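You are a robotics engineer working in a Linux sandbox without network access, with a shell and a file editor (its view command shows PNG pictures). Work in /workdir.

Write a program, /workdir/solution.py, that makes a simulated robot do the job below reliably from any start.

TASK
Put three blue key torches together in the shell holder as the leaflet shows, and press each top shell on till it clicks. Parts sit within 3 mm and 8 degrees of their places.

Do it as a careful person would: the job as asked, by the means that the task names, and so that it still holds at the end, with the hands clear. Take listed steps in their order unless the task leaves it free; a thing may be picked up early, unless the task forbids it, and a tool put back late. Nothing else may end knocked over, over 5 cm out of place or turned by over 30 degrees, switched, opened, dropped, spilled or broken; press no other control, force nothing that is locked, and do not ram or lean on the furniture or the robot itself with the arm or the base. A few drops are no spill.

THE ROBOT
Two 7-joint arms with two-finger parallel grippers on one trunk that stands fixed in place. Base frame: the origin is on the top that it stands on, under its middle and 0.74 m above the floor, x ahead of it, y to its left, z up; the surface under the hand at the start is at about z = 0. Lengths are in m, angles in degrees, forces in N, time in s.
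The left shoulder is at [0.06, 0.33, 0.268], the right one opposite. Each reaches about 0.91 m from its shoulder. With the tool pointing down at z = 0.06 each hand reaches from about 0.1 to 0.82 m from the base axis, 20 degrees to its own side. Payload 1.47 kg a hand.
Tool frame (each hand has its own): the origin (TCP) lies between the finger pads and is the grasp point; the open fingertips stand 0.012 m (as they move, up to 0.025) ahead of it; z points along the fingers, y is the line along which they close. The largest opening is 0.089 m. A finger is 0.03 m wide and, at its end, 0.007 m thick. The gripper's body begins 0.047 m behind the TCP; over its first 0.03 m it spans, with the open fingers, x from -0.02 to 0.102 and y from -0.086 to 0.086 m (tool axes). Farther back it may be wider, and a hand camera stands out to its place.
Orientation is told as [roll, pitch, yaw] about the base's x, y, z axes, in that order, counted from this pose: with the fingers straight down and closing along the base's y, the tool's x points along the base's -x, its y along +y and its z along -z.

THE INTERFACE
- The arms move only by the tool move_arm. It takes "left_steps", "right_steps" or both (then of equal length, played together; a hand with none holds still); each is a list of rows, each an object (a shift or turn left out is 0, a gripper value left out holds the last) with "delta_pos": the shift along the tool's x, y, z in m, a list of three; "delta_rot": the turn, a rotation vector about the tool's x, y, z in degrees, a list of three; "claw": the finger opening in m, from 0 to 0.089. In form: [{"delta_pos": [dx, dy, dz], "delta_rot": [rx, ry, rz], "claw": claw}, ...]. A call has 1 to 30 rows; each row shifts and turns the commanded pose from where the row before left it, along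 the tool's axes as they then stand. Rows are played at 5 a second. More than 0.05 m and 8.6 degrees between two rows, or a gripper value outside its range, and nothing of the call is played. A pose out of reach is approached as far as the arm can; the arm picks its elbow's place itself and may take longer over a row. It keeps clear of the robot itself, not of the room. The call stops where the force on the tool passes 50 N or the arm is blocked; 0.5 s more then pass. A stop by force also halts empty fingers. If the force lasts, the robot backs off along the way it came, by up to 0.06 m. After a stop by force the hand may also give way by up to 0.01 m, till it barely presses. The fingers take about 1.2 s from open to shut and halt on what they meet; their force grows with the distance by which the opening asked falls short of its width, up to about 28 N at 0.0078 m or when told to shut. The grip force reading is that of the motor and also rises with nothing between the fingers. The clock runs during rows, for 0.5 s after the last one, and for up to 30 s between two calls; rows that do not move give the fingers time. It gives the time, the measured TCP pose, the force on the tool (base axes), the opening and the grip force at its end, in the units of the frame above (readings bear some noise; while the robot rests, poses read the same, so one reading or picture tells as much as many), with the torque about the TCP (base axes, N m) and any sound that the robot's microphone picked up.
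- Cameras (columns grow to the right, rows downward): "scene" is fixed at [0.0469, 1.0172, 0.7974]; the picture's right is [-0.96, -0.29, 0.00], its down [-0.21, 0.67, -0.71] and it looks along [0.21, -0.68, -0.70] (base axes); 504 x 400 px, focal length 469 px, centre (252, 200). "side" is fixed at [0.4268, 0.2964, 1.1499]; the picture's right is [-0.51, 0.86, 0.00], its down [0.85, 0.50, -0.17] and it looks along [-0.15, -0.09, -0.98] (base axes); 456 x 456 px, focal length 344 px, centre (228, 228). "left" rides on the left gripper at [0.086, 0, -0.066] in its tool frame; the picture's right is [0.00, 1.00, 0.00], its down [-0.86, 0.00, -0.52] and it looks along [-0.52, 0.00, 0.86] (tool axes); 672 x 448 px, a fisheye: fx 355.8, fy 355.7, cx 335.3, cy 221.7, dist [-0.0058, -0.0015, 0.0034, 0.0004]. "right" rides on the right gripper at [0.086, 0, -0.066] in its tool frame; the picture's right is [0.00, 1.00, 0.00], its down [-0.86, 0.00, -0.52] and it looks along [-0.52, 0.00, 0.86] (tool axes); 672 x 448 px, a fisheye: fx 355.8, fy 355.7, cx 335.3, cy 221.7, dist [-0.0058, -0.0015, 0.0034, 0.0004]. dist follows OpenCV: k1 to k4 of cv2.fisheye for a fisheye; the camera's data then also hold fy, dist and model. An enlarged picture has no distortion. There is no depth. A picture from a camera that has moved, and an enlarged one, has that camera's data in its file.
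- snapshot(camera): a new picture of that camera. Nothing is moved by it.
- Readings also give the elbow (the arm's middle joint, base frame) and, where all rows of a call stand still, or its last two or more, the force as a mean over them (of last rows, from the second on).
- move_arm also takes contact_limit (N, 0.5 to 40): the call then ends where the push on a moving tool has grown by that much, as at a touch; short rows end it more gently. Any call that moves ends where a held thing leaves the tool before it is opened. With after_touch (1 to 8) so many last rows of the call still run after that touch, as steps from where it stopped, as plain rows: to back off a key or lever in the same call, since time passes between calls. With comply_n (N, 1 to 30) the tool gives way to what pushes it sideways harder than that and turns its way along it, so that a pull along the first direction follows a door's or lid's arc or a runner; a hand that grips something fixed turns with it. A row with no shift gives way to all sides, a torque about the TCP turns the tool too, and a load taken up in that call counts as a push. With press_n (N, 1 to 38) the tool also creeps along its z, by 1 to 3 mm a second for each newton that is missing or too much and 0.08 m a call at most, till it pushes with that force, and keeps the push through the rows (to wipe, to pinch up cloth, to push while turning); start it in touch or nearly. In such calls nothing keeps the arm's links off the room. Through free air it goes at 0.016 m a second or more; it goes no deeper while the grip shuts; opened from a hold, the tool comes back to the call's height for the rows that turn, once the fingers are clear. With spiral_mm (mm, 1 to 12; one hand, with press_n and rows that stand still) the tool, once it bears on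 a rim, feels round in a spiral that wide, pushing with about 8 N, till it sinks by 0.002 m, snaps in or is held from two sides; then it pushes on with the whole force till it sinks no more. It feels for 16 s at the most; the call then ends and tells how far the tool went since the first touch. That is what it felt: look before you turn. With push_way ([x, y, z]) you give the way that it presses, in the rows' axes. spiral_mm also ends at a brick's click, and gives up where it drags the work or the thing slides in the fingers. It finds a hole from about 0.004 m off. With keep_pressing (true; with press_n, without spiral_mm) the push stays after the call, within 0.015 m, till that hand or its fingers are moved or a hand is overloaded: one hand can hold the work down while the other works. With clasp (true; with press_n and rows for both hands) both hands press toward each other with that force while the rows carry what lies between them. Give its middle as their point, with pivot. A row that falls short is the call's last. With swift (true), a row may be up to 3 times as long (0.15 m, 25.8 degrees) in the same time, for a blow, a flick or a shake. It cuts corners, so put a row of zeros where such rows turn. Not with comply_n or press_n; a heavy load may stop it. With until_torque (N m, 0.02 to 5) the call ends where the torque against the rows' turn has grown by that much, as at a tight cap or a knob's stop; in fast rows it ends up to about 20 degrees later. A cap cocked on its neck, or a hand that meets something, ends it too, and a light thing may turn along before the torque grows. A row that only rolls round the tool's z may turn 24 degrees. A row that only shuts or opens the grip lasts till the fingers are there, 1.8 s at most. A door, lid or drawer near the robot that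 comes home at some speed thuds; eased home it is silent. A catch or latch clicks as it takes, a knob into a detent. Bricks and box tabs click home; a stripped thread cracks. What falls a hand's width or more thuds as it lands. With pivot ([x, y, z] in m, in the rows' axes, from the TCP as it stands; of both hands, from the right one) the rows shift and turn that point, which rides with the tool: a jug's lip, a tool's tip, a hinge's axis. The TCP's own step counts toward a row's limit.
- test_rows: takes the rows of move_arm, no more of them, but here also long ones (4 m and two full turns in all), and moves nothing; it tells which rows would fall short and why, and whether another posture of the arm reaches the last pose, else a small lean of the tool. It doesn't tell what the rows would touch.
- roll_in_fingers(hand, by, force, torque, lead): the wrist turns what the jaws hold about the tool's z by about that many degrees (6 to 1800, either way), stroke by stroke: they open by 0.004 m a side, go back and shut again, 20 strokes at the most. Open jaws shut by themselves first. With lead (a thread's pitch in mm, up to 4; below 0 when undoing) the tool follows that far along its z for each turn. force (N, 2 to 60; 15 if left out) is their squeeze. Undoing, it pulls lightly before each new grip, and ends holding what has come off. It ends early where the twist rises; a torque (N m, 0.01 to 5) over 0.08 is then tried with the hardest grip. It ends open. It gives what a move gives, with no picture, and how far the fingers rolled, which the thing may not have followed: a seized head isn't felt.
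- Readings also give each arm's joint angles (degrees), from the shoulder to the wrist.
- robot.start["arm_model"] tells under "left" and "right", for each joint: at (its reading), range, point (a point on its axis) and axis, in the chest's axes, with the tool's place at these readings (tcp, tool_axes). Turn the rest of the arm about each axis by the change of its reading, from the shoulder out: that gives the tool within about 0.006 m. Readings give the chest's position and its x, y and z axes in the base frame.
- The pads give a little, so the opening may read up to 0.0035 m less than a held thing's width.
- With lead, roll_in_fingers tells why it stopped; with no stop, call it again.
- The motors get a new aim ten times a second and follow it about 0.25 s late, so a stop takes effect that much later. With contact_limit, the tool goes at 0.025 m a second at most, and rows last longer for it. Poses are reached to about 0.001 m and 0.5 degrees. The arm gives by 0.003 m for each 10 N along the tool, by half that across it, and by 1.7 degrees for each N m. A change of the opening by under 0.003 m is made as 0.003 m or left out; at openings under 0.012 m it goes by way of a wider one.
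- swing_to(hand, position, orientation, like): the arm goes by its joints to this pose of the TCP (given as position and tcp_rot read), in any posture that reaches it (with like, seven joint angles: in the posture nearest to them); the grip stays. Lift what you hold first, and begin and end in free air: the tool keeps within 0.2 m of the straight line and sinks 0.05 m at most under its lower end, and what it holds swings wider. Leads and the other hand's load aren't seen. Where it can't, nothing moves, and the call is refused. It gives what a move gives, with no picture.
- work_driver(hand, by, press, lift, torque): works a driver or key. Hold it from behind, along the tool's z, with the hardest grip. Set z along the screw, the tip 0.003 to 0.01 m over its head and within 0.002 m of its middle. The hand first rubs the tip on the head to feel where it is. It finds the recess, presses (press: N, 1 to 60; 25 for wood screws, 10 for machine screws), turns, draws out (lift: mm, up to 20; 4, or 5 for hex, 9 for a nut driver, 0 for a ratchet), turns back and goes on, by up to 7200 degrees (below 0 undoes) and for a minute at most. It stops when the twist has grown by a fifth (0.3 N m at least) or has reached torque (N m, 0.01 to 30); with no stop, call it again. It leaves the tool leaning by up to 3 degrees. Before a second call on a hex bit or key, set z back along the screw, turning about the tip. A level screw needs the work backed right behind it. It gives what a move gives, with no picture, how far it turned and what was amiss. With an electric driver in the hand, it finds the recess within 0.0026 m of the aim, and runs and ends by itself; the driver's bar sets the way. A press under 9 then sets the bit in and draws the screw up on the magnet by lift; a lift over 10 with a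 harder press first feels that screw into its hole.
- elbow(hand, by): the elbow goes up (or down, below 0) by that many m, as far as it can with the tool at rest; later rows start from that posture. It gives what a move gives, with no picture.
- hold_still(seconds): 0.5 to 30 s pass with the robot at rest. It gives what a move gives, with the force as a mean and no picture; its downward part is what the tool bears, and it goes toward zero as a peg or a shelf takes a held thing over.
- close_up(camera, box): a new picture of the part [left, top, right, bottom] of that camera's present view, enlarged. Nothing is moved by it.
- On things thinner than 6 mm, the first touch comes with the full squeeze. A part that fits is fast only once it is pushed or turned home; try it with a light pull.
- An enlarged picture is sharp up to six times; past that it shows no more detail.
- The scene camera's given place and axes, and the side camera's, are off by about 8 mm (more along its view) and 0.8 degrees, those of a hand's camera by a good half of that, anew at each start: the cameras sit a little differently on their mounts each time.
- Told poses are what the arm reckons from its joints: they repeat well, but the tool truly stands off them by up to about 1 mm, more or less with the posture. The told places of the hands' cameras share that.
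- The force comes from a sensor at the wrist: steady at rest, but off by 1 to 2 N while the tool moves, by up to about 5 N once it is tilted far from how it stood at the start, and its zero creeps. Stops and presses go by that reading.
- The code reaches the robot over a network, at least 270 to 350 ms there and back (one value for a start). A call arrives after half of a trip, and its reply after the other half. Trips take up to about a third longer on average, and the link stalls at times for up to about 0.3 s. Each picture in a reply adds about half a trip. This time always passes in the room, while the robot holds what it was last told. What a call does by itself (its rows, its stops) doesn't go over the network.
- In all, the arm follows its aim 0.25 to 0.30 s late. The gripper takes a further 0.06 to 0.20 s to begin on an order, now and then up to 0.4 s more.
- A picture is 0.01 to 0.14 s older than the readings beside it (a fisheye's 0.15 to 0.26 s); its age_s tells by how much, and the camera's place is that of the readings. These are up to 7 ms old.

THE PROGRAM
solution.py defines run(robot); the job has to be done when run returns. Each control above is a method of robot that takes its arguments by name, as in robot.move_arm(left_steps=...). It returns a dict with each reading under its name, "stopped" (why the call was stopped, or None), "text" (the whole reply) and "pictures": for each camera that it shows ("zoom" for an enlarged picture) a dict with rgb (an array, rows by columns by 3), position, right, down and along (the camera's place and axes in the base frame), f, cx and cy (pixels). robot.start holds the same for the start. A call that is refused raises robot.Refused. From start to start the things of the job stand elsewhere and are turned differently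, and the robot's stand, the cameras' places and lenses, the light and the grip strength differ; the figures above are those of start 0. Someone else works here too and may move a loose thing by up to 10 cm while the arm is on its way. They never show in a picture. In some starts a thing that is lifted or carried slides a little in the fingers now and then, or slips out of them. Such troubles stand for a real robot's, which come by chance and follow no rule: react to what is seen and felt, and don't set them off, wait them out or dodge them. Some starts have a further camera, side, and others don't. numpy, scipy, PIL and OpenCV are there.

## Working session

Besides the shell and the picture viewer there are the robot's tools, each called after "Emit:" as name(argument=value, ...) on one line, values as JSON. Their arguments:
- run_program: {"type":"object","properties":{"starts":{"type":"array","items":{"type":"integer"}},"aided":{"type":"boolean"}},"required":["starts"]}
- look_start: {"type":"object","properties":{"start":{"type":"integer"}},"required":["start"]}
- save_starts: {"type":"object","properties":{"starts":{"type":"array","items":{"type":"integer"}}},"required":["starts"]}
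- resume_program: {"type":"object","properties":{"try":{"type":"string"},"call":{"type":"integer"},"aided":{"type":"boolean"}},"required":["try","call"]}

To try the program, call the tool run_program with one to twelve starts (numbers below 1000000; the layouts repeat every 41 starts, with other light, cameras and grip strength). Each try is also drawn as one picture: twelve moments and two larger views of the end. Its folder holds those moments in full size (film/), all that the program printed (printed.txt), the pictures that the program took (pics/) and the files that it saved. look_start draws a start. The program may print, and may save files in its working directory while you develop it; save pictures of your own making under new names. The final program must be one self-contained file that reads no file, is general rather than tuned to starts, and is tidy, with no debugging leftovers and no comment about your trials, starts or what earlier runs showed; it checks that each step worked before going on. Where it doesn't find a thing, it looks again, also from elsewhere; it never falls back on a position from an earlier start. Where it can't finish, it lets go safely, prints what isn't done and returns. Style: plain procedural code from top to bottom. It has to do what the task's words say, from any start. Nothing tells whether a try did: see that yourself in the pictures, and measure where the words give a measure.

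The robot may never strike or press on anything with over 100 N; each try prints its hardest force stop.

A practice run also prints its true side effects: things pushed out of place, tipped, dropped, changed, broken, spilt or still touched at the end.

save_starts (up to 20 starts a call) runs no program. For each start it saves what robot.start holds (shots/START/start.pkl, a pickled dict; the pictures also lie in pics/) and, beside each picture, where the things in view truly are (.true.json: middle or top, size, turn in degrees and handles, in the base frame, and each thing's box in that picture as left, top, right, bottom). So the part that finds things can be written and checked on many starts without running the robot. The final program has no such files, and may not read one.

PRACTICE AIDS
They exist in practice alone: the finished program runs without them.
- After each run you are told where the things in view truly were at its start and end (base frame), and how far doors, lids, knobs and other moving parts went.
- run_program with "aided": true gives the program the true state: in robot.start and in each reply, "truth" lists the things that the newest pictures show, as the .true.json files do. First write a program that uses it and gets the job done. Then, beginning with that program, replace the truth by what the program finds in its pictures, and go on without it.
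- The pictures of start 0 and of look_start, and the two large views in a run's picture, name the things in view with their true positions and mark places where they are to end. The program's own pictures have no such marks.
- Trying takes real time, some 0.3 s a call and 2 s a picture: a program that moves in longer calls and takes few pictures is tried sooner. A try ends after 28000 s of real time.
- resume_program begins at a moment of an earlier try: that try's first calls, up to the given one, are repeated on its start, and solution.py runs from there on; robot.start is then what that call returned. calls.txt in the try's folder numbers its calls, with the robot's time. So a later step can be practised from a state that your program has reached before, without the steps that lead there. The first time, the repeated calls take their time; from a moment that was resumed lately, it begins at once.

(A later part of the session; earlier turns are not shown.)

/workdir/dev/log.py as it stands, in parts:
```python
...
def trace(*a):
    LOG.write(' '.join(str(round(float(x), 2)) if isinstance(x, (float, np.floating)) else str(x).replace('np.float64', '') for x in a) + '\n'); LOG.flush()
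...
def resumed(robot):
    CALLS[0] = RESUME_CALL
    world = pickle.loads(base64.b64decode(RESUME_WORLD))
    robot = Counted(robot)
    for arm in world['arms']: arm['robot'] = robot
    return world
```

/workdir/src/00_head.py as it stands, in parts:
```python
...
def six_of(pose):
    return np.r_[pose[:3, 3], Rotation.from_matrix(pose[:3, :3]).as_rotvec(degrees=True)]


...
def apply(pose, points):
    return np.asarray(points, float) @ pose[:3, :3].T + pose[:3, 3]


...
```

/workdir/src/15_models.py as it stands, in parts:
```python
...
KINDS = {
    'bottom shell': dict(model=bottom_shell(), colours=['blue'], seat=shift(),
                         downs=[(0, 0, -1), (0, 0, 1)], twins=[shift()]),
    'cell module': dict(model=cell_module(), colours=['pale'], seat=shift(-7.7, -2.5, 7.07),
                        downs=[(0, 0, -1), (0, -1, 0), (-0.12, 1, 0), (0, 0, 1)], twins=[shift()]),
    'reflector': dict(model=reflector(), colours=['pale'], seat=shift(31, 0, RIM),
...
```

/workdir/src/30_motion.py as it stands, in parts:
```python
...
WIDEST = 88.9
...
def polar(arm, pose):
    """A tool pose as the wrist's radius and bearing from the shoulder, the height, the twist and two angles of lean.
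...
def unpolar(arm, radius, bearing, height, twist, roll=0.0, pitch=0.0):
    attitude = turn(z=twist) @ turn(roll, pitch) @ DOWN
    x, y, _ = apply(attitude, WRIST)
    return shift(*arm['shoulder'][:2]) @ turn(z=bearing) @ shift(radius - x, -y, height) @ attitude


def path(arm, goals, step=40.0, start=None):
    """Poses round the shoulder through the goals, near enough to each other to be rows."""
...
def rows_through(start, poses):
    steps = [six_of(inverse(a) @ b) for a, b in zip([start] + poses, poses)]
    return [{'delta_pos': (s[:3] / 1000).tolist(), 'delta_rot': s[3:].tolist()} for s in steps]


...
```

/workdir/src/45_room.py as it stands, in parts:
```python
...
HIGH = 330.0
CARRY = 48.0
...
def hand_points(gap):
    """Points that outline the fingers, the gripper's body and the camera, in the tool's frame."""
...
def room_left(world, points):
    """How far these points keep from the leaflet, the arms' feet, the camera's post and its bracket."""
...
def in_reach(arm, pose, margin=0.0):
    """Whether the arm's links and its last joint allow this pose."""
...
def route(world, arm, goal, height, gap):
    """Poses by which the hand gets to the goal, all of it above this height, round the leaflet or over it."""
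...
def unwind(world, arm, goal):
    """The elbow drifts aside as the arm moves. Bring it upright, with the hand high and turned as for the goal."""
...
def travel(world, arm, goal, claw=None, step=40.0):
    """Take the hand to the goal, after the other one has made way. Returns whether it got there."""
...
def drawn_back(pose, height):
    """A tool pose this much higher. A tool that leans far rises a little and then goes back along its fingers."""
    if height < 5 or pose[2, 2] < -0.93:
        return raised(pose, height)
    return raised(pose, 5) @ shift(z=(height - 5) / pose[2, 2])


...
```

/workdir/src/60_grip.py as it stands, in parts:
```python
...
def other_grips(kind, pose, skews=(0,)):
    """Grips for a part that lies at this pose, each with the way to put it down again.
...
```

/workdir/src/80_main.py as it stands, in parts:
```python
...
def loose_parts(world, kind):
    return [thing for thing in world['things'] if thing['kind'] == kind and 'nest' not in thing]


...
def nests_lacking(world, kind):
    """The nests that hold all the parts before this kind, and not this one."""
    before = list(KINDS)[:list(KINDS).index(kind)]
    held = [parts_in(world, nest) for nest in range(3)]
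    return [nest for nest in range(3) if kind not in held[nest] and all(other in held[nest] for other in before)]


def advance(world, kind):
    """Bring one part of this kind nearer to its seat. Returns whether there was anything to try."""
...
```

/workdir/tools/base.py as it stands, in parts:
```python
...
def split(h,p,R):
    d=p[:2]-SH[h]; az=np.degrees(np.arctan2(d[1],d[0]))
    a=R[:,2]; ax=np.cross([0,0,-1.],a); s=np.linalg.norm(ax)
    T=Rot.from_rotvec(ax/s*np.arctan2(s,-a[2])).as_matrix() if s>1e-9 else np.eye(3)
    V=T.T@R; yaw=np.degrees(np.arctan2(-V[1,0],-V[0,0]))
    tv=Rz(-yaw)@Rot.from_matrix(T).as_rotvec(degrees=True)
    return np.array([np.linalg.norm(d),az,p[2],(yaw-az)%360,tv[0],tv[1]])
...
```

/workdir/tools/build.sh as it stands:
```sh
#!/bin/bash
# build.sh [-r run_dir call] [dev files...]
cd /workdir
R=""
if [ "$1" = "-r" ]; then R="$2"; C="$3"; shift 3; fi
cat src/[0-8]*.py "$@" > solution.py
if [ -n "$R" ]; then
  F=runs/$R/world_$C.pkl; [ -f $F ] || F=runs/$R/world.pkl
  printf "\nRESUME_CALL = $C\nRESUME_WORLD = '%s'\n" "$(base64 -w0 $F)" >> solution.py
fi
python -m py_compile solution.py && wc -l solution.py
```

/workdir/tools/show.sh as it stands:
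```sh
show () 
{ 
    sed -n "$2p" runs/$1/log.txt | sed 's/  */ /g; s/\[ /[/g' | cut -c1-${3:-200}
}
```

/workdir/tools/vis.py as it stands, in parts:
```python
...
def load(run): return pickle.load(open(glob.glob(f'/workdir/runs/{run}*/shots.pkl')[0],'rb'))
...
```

View /workdir/v/m.png

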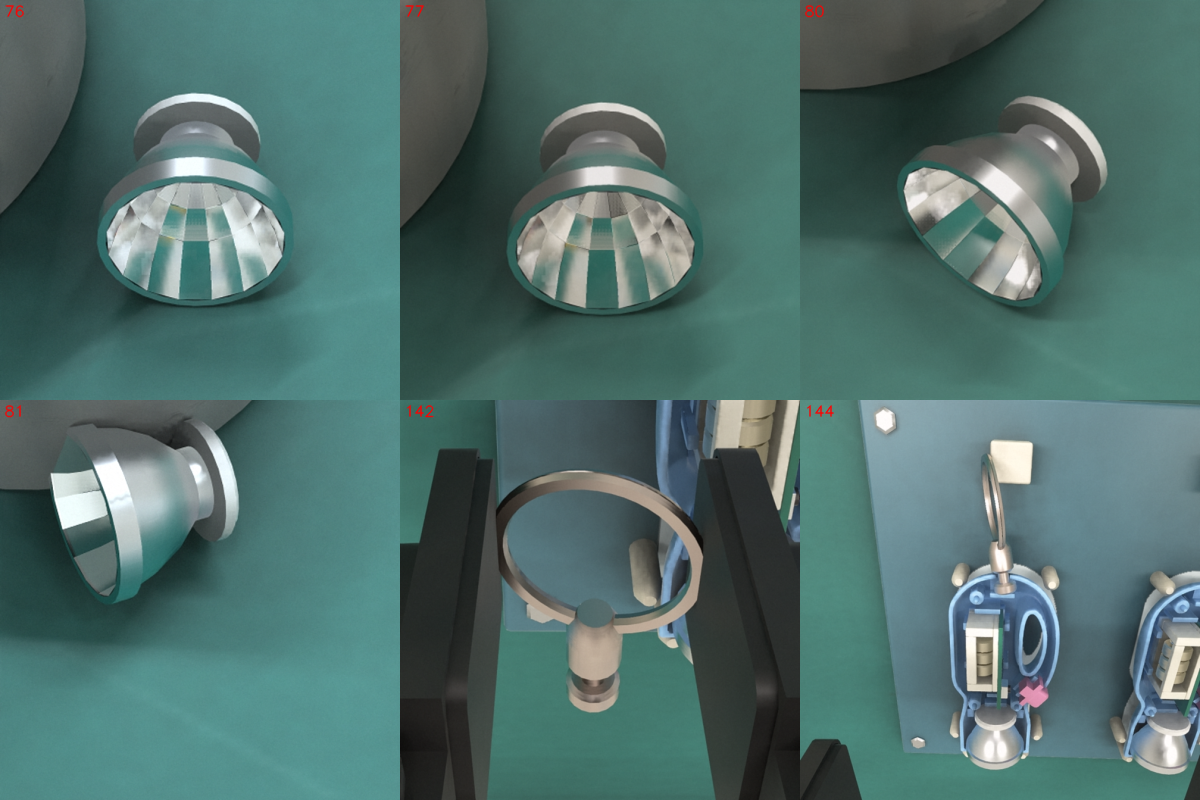

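```bash
cd /workdir; cat >> dev/log.py <<'EOF'
_note = note
def note(arm, reply):
    stopped = _note(arm, reply)
    extra = [l[:150] for l in arm['text'].split('\n') if any(w in l for w in ('reach', 'short', 'clear', 'blocked', 'spiral', 'felt', 'sank'))]
    if VERBOSE[0] and (stopped or extra): trace('      >>', stopped, extra)
    return stopped
VERBOSE = [True]
EOF
cat > dev/one.py <<'EOF'

def run(robot):
    world = resumed(robot)
    for k in range(STEPS):
        kind = next(kind for kind in KINDS if nests_lacking(world, kind))
        advance(world, kind)
EOF
echo "STEPS = 1" > /tmp/n.py; tools/build.sh -r 033_start9 306 dev/log.py dev/one.py /tmp/n.py
cat > /tmp/c.py <<'EOF'
src=open('/workdir/tools/plan.py').read().split("if __name__")[0]; exec(src)
w=pickle.load(open('/workdir/runs/033_start9/world_306.pkl','rb'))
t=loose_parts(w,'reflector')[0]
print(six_of(t['pose']))
for g in other_grips('reflector',t['pose'],(0,20,-20)):
    tool=t['pose']@g['pose']
    for arm in w['arms']:
        if in_reach(arm,tool,-8):
            gap=g['span']+6
            above=drawn_back(tool,50)
            sight=np.linspace((above @ arm['eye'])[:3, 3], tool[:3, 3], 12)
            rs=[room_left(w,apply(drawn_back(tool,z),hand_points(gap))) for z in (0,17,34,50)]
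            if min(rs)>-3: print(arm['hand'],polar(arm,tool),'price %.1f'%g['price'],'w',g['width'],'span %.0f'%g['span'],'room',np.array(rs),'sight %.0f'%room_left(w,sight),in_reach(arm,tool,3),in_reach(arm,above,3),'play %.1f'%g['play'])
EOF
python /tmp/c.py
```

```text
1848 solution.py
[ 67.9  35.5  10.4  -4.2 -13.4 -36.6]
left [413.5 -70.9  34.   34.2   0.2  36. ] price 1.8 w 27.8 span 28 room [-1.4  7.9 -1.5  2.2] sight 6 True True play 5.0
right [301.5  63.3  34.  260.    0.2  36. ] price 1.8 w 27.8 span 28 room [-1.4  7.9 -1.5  2.2] sight 8 True True play 5.0
left [413.5 -70.9  34.  214.2  -0.2 -36. ] price 1.8 w 27.8 span 28 room [-1.4  7.9 -1.5  2.2] sight 43 True True play 5.0
right [301.5  63.3  34.   80.   -0.2 -36. ] price 1.8 w 27.8 span 28 room [-1.4  7.9 -1.5  2.2] sight 42 True True play 5.0
left [450.3 -67.7  32.8  31.1   0.2  48. ] price 2.4 w 27.8 span 28 room [ 3.  16.4 10.4 13.5] sight 19 True True play 5.0
right [297.1  55.   32.8 268.4   0.2  48. ] price 2.4 w 27.8 span 28 room [ 3.  16.4 10.4 13.5] sight 20 True True play 5.0
left [476.3 -65.9  31.   29.2   0.2  58. ] price 2.9 w 27.8 span 28 room [ 4.5 18.7 21.9 34.2] sight 31 True True play 5.0
right [297.9  49.2  31.  274.2   0.2  58. ] price 2.9 w 27.8 span 28 room [ 4.5 18.7 21.9 34.2] sight 31 True True play 5.0
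left [379.  -65.2  34.   48.5   0.2  36. ] price 3.1 w 27.8 span 31 room [-2.1  6.  10.2 11.6] sight 8 True True play 5.0
right [353.9  63.3  34.  280.1   0.2  36. ] price 3.1 w 27.8 span 31 room [-2.1  6.  10.2 11.6] sight 9 True True play 5.0
left [379.  -65.2  34.  228.5  -0.2 -36. ] price 3.1 w 27.8 span 31 room [-2.1 13.9 10.2 11.6] sight 43 True True play 5.0
right [353.9  63.3  34.  100.1  -0.2 -36. ] price 3.1 w 27.8 span 31 room [-2.1 13.9 10.2 11.6] sight 44 True True play 5.0
left [409.3 -60.6  32.8  43.9   0.2  48. ] price 3.7 w 27.8 span 31 room [ 5.8 16.2 19.7 25.9] sight 23 True True play 5.0
right [364.2  56.5  32.8 286.9   0.2  48. ] price 3.7 w 27.8 span 31 room [ 5.8 16.2 19.7 25.9] sight 24 True True play 5.0
left [478.5 -75.3  32.8  18.7   0.2  48. ] price 3.7 w 27.8 span 31 room [-2.2 10.4  4.3  4.7] sight 15 True True play 5.0
right [231.4  58.4  32.8 244.9   0.2  48. ] price 3.7 w 27.8 span 31 room [-2.2 10.4  4.3  4.7] sight 15 True True play 5.0
left [236.7 -94.5  29.  307.7  13.8   0. ] price 4.0 w 21.7 span 28 room [ 0.4  0.5  0.5 -1.3] sight 35 True True play 5.0
left [431.4 -57.8  31.   41.1   0.2  58. ] price 4.2 w 27.8 span 28 room [ 8.6 26.9 26.3 50.8] sight 33 True True play 5.0
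right [374.1  52.1  31.  291.3   0.2  58. ] price 4.2 w 27.8 span 28 room [ 8.6 26.9 26.3 50.8] sight 31 True True play 5.0
left [507.1 -74.2  31.   17.6   0.2  58. ] price 4.2 w 27.8 span 28 room [ 0.3 15.9 13.8 13.7] sight 21 False False play 5.0
right [220.4  51.3  31.  252.1   0.2  58. ] price 4.2 w 27.8 span 28 room [ 0.3 15.9 13.8 13.7] sight 23 True True play 5.0
left [199.2 -72.5  31.7 282.8  14.2 -23.5] price 4.5 w 21.7 span 29 room [2.4 8.8 6.2 5.6] sight 40 False False play 4.9
right [473.8  82.7  31.7 127.5  14.2 -23.5] price 4.5 w 21.7 span 29 room [2.4 8.8 6.2 5.6] sight 39 False False play 4.9
left [198.  -57.8  31.9 266.6  14.7 -35.3] price 5.1 w 21.7 span 29 room [ 5.5 16.9 11.9 13.7] sight 45 False False play 4.5
right [503.6  77.9  31.9 130.8  14.7 -35.3] price 5.1 w 21.7 span 29 room [ 5.5 16.9 11.9 13.7] sight 44 False False play 4.5
left [198.  -57.8  31.9  86.6 -14.7  35.3] price 5.1 w 21.7 span 29 room [-2.6  6.7 11.9 13.7] sight 24 False False play 4.5
right [503.6  77.9  31.9 310.8 -14.7  35.3] price 5.1 w 21.7 span 29 room [-2.6  6.7 11.9 13.7] sight 26 False False play 4.5
left [210.4 -45.8  30.8  72.8 -15.5  47. ] price 5.7 w 21.7 span 29 room [ 9.4 19.5 20.2 26.4] sight 33 True True play 4.4
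right [530.   73.9  30.8 313.1 -15.5  47. ] price 5.7 w 21.7 span 29 room [ 9.4 19.5 20.2 26.4] sight 32 True True play 4.4
left [226.3 -38.7  29.   64.2 -16.4  56.7] price 6.2 w 21.7 span 29 room [13.3 25.1 26.5 46.4] sight 35 True False play 4.5
right [547.8  71.2  29.  314.4 -16.4  56.7] price 6.2 w 21.7 span 29 room [13.3 25.1 26.5 46.4] sight 36 True True play 4.5
```

Emit:
resume_program(try="033_start9", call=306)

```text
start 9: the program ran to its end; ended at 711 s after 11 calls; force stops 0; side effects: none; picture: runs/034_start9/film.png
truly, at the start (base frame, m): bottom shell middle [0.004, 0.502, 0.01], turned -165.0 degrees; cell module middle [0.315, 0.596, 0.009], turned 79.0 degrees; lamp reflector middle [0.068, 0.035, 0.012], turned -37.0 degrees; large button middle [0.439, 0.47, 0.004], turned 18.0 degrees; swivel ring middle [0.227, 0.009, 0.013], turned 4.0 degrees; bottom shell middle [0.246, 0.476, 0.01], turned 3.0 degrees; cell module middle [0.438, 0.359, 0.009], turned 16.0 degrees; lamp reflector middle [0.171, 0.089, 0.011], turned -55.0 degrees; swivel ring middle [0.231, -0.047, 0.013], turned 4.0 degrees; bottom shell middle [0.377, 0.483, 0.01], turned 90.0 degrees; cell module middle [0.431, 0.252, 0.009], turned 152.0 degrees; lamp reflector middle [0.195, 0.167, 0.012], turned -137.0 degrees; large button middle [0.097, 0.469, 0.004], turned -10.0 degrees; swivel ring middle [0.235, -0.103, 0.013], turned 4.0 degrees; top shell middle [0.395, 0.0, 0.008], turned -16.0 degrees; top shell middle [0.451, -0.145, 0.008], turned 161.0 degrees
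truly, at the end (base frame, m): bottom shell middle [0.335, 0.302, 0.018], turned 1.0 degrees; cell module middle [0.327, 0.136, 0.024], turned 0.0 degrees; lamp reflector middle [0.068, 0.035, 0.012], turned -37.0 degrees; large button middle [0.439, 0.47, 0.004], turned 18.0 degrees; swivel ring middle [0.227, 0.009, 0.013], turned 4.0 degrees; bottom shell middle [0.335, 0.223, 0.018], turned 0.0 degrees; cell module middle [0.327, 0.296, 0.024], turned 0.0 degrees; lamp reflector middle [0.366, 0.22, 0.024], turned 0.0 degrees; swivel ring middle [0.231, -0.047, 0.013], turned 4.0 degrees; bottom shell middle [0.335, 0.143, 0.018], turned 0.0 degrees; cell module middle [0.328, 0.217, 0.024], turned -1.0 degrees; lamp reflector middle [0.366, 0.14, 0.024], turned 0.0 degrees; large button middle [0.097, 0.469, 0.004], turned -10.0 degrees; swivel ring middle [0.235, -0.103, 0.013], turned 4.0 degrees; top shell middle [0.395, 0.0, 0.008], turned -16.0 degrees; top shell middle [0.451, -0.145, 0.008], turned 161.0 degrees
```

```bash
cd /workdir; source tools/show.sh; show 034_start9 1,40 330
```

```text
reflector to 2 right price 9.45 relay
 unwind right None [-13.3, 7.9, 56.4, 154.8, 64.9, 58.2, -154.7] [308.55 37.53 75.01 285.84 0.23 58. ]
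[0] look reflector right [67.14 35.09 11.17 -4.35 -13.61 -36.52] moved [-0.18 -0.77 0.81 -0.02 -0.26 0.06] [0.83, 0.83, 0.28]
 >> None ["right hand out of reach, approached as far as the arm can: row 5 (row 5: the arm would meet the robot's body; short by 0.003 m and 0.0 degrees)"]
 >> None ["right hand out of reach, approached as far as the arm can: row 1 (row 1: the arm would meet the robot's body; short by 0.004 m and 0.0 degrees)"]
 lower 5 [4.74 -3.11 9.23] [-0.12 -0.14 0.2 ] [-0.2 -1.5 0.2] 39.5
 gripped 9.23 39.5 [-0.2 -1.5 0.2] [4.74 -3.11 9.23]
 GRIP FAILED
 opened 39.5 [-0.38 -1.68 0.31]
=== saved at call 317 cpu 2.09
```

```bash
cd /workdir; cat > dev/probe.py <<'EOF'

import re
def probe(world, arm, tool, gap):
    above = drawn_back(tool, 50)
    poses = path(arm, route(world, arm, above, CARRY, gap) or [above])
    n = len(poses) // 24 + 1
    poses = poses[::-n][::-1] + [drawn_back(tool, 17), drawn_back(tool, 5), tool]
    rows = rows_through(arm['aim'], poses); rows[0]['claw'] = gap / 1000
    text = arm['robot'].test_rows(**{arm['hand'] + '_steps': rows})['text']
    return len(rows), text
def run(robot):
    world = resumed(robot)
    t = loose_parts(world, KIND)[0]
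    for arm in world['arms']:
        travel(world, arm, unpolar(arm, 330, -40 * arm['side'], HIGH, 180), WIDEST)
        unwind(world, arm, arm['pose'])
        for g in other_grips(KIND, t['pose'], (0, 20, -20, 40, -40)):
            tool = t['pose'] @ g['pose']; gap = g['span'] + 5
            if in_reach(arm, tool, -3):
                rs = [room_left(world, apply(drawn_back(tool, z), hand_points(gap))) for z in (0, 17, 34, 50)]
                if min(rs) > 0:
                    n, text = probe(world, arm, tool, gap)
                    trace(arm['hand'], polar(arm, tool), g['width'], round(gap), np.array(rs), n, '|', text.replace('\n', ' / ')[:420])
EOF
echo "KIND = 'reflector'" > /tmp/n.py; tools/build.sh -r 033_start9 306 dev/log.py dev/probe.py /tmp/n.py
```

```text
1865 solution.py
```

Emit:
resume_program(try="033_start9", call=306)

```text
start 9: the program ran to its end; ended at 736 s after 46 calls; force stops 0; side effects: none; picture: runs/035_start9/film.png
truly, at the start (base frame, m): bottom shell middle [0.004, 0.502, 0.01], turned -165.0 degrees; cell module middle [0.315, 0.596, 0.009], turned 79.0 degrees; lamp reflector middle [0.068, 0.035, 0.012], turned -37.0 degrees; large button middle [0.439, 0.47, 0.004], turned 18.0 degrees; swivel ring middle [0.227, 0.009, 0.013], turned 4.0 degrees; bottom shell middle [0.246, 0.476, 0.01], turned 3.0 degrees; cell module middle [0.438, 0.359, 0.009], turned 16.0 degrees; lamp reflector middle [0.171, 0.089, 0.011], turned -55.0 degrees; swivel ring middle [0.231, -0.047, 0.013], turned 4.0 degrees; bottom shell middle [0.377, 0.483, 0.01], turned 90.0 degrees; cell module middle [0.431, 0.252, 0.009], turned 152.0 degrees; lamp reflector middle [0.195, 0.167, 0.012], turned -137.0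 degrees; large button middle [0.097, 0.469, 0.004], turned -10.0 degrees; swivel ring middle [0.235, -0.103, 0.013], turned 4.0 degrees; top shell middle [0.395, 0.0, 0.008], turned -16.0 degrees; top shell middle [0.451, -0.145, 0.008], turned 161.0 degrees
truly, at the end (base frame, m): bottom shell middle [0.335, 0.302, 0.018], turned 1.0 degrees; cell module middle [0.327, 0.136, 0.024], turned 0.0 degrees; lamp reflector middle [0.068, 0.035, 0.012], turned -37.0 degrees; large button middle [0.439, 0.47, 0.004], turned 18.0 degrees; swivel ring middle [0.227, 0.009, 0.013], turned 4.0 degrees; bottom shell middle [0.335, 0.223, 0.018], turned 0.0 degrees; cell module middle [0.327, 0.296, 0.024], turned 0.0 degrees; lamp reflector middle [0.366, 0.22, 0.024], turned 0.0 degrees; large button middle [0.564, 0.462, 0.004], turned -131.0 degrees; swivel ring middle [0.231, -0.047, 0.013], turned 4.0 degrees; bottom shell middle [0.335, 0.143, 0.018], turned 0.0 degrees; cell module middle [0.328, 0.217, 0.024], turned -1.0 degrees; lamp reflector middle [0.366, 0.14, 0.024], turned 0.0 degrees; large button middle [0.097, 0.469, 0.004], turned -10.0 degrees; swivel ring middle [0.235, -0.103, 0.013], turned 4.0 degrees; top shell middle [0.395, 0.0, 0.008], turned -16.0 degrees
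```

```bash
cd /workdir; source tools/show.sh; show 035_start9 1,40 480
```

```text
left [450.31 -67.74 32.79 31.08 0.22 48. ] 27.8 33 [3.38 16.41 10.64 13.8 ] 18 | left hand would fall short: row 17, 18 (row 17: the arm would meet the robot's body; short by 0.018 m and 0.0 degrees; no clear posture reaches the last pose from here; it does with the tool turned by [-16.0, 12.0, 22.0] degrees about the base axes)
left [476.27 -65.86 31.02 29.23 0.23 58. ] 27.8 33 [4.85 18.7 21.97 34.43] 19 | left hand would fall short: row 18, 19 (row 18: the arm would meet the robot's body; short by 0.013 m and 0.0 degrees; no clear posture reaches the last pose from here; it does with the tool turned by [-13.0, 9.0, 25.0] degrees about the base axes)
left [409.31 -60.55 32.79 43.9 0.22 48. ] 27.8 36 [5.99 16.28 19.75 25.94] 17 | every row is in reach
left [316.61 -68.63 34.21 251.93 -0.2 -24. ] 27.8 44 [1.92 14. 7.86 8.28] 12 | every row is in reach
left [431.43 -57.77 31.02 41.14 0.23 58. ] 27.8 33 [8.82 26.89 26.35 50.85] 18 | every row is in reach
left [507.09 -74.23 31.02 17.6 0.23 58. ] 27.8 33 [0.72 16.3 13.92 14.09] 20 | left hand would fall short: row 18, 19, 20 (row 18: the arm would meet the robot's body; short by 0.008 m and 0.0 degrees; no clear posture reaches the last pose from here)
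left [335.63 -60.42 34.01 243.75 -0.2 -36. ] 27.8 44 [4.93 15.46 16.95 17.09] 14 | every row is in reach
left [199.22 -72.53 31.69 282.8 14.19 -23.52] 21.7 34 [2.3 9.02 6.55 5.79] 16 | every row is in reach
left [357.1 -54.1 32.79 57.45 0.22 48. ] 27.8 44 [14.01 25.26 24.24 33.84] 16 | every row is in reach
left [197.98 -57.84 31.86 266.55 14.72 -35.26] 21.7 34 [5.33 17.06 12. 13.64] 19 | every row is in reach
left [374.08 -50.21 31.02 53.58 0.23 58. ] 27.8 44 [16.76 30.22 34.1 59.27] 16 | every row is in reach
left [210.36 -45.77 30.78 72.82 -15.51 46.97] 21.7 34 [9.26 19.82 20.39 26.73] 26 | every row is in reach
left [226.29 -38.69 28.96 64.24 -16.41 56.7 ] 21.7 34 [13.11 25.26 26.22 46.12] 15 | every row is in reach
left [252.86 -55.58 31.86 244.3 14.72 -35.26] 21.7 38 [4.96 12.62 11.29 12.47] 16 | every row is in reach
left [252.86 -55.58 31.86 64.3 -14.72 35.26] 21.7 38 [4.96 12.62 11.29 12.47] 15 | every row is in reach
left [279.23 -47.81 30.78 54.86 -15.51 46.97] 21.7 38 [11.76 20.48 19.64 29.27] 16 | every row is in reach
left [302.16 -43.61 28.96 49.15 -16.41 56.7 ] 21.7 38 [18.19 26.8 30.1 54.87] 17 | every row is in reach
right [297.13 54.96 32.79 268.39 0.22 48. ] 27.8 33 [3.38 16.41 10.64 13.8 ] 23 | right hand would fall short: row 22, 23 (row 22: the arm would meet the robot's body; short by 0.017 m and 0.0 degrees; no clear posture reaches the last pose from here; it does with the tool turned by [-16.0, 12.0, 22.0] degrees about the base axes)
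right [297.88 49.17 31.02 274.2 0.23 58. ] 27.8 33 [4.85 18.7 21.97 34.43] 25 | right hand would fall short: row 24, 25 (row 24: the arm would meet the robot's body; short by 0.013 m and 0.0 degrees; no clear posture reaches the last pose from here; it does with the tool turned by [-13.0, 9.0, 26.0] degrees about the base axes)
right [364.22 56.46 32.79 286.89 0.22 48. ] 27.8 36 [5.99 16.28 19.75 25.94] 26 | every row is in reach
right [382.95 72.47 34.21 110.84 -0.2 -24. ] 27.8 44 [1.92 14. 7.86 8.28] 14 | every row is in reach
right [374.13 52.05 31.02 291.31 0.23 58. ] 27.8 33 [8.82 26.89 26.35 50.85] 15 | every row is in reach
right [220.39 51.3 31.02 252.07 0.23 58. ] 27.8 33 [0.72 16.3 13.92 14.09] 22 | right hand would fall short: row 20, 21, 22 (row 20: the arm would meet the robot's body; short by 0.008 m and 0.0 degrees; no clear posture reaches the last pose from here)
right [403.67 65.77 34.01 117.55 -0.2 -36. ] 27.8 44 [4.93 15.46 16.95 17.09] 14 | every row is in reach
right [473.76 82.75 31.69 127.52 14.19 -23.52] 21.7 34 [2.3 9.02 6.55 5.79] 15 | every row is in reach
right [425.77 60.54 32.79 302.81 0.22 48. ] 27.8 44 [14.01 25.26 24.24 33.84] 16 | every row is in reach
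right [503.55 77.92 31.86 130.8 14.72 -35.26] 21.7 34 [5.33 17.06 12. 13.64] 17 | every row is in reach
right [442.84 57.28 31.02 306.09 0.23 58. ] 27.8 44 [16.76 30.22 34.1 59.27] 17 | every row is in reach
right [529.98 73.93 30.78 313.12 -15.51 46.97] 21.7 34 [9.26 19.82 20.39 26.73] 18 | every row is in reach
right [547.79 71.19 28.96 314.36 -16.41 56.7 ] 21.7 34 [13.11 25.26 26.22 46.12] 19 | every row is in reach
right [473.49 72.43 31.86 116.28 14.72 -35.26] 21.7 38 [4.96 12.62 11.29 12.47] 16 | every row is in reach
right [473.49 72.43 31.86 296.28 -14.72 35.26] 21.7 38 [4.96 12.62 11.29 12.47] 16 | every row is in reach
right [490.39 67.52 30.78 299.54 -15.51 46.97] 21.7 38 [11.76 20.48 19.64 29.27] 17 | every row is in reach
right [501.81 64.15 28.96 301.4 -16.41 56.7 ] 21.7 38 [18.19 26.8 30.1 54.87] 17 | every row is in reach
```

```bash
cd /workdir; ls; ls src dev tools; wc -l src/*
```

```text
__pycache__
dev
pics
runs
shots
solution.py
src
src_bak_2015
start0
tools
v
dev:
btn.py
cand.py
drop.py
fingers.py
first.py
log.py
one.py
posture.py
probe.py
reach.py
steps.py
stock.py
survey.py
topviews.py

src:
00_head.py
10_mesh.py
15_models.py
20_fit.py
30_motion.py
40_look.py
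45_room.py
50_find.py
60_grip.py
70_handle.py
80_main.py

tools:
base.py
brief.sh
build.sh
cal0.py
cal0r.py
cal1.py
drops.py
ed.py
fit_finger.py
fit_holder.py
fit_refl.py
fit_shell.py
fit_small.py
fit_top.py
fit_top2.py
geo.py
he0_left.npy
he0_right.npy
heldset.py
montage.py
odd.sh
outline.pkl
outline.py
plan.py
see.py
shell_T.pkl
shell_p.npy
show.sh
stats.py
t1.py
t2.py
t3.py
top_p.pkl
top_p2.pkl
vis.py
why.py
zm.py
   62 src/00_head.py
   84 src/10_mesh.py
  138 src/15_models.py
  215 src/20_fit.py
  109 src/30_motion.py
   75 src/40_look.py
  170 src/45_room.py
  358 src/50_find.py
  167 src/60_grip.py
  300 src/70_handle.py
  113 src/80_main.py
 1791 total
```

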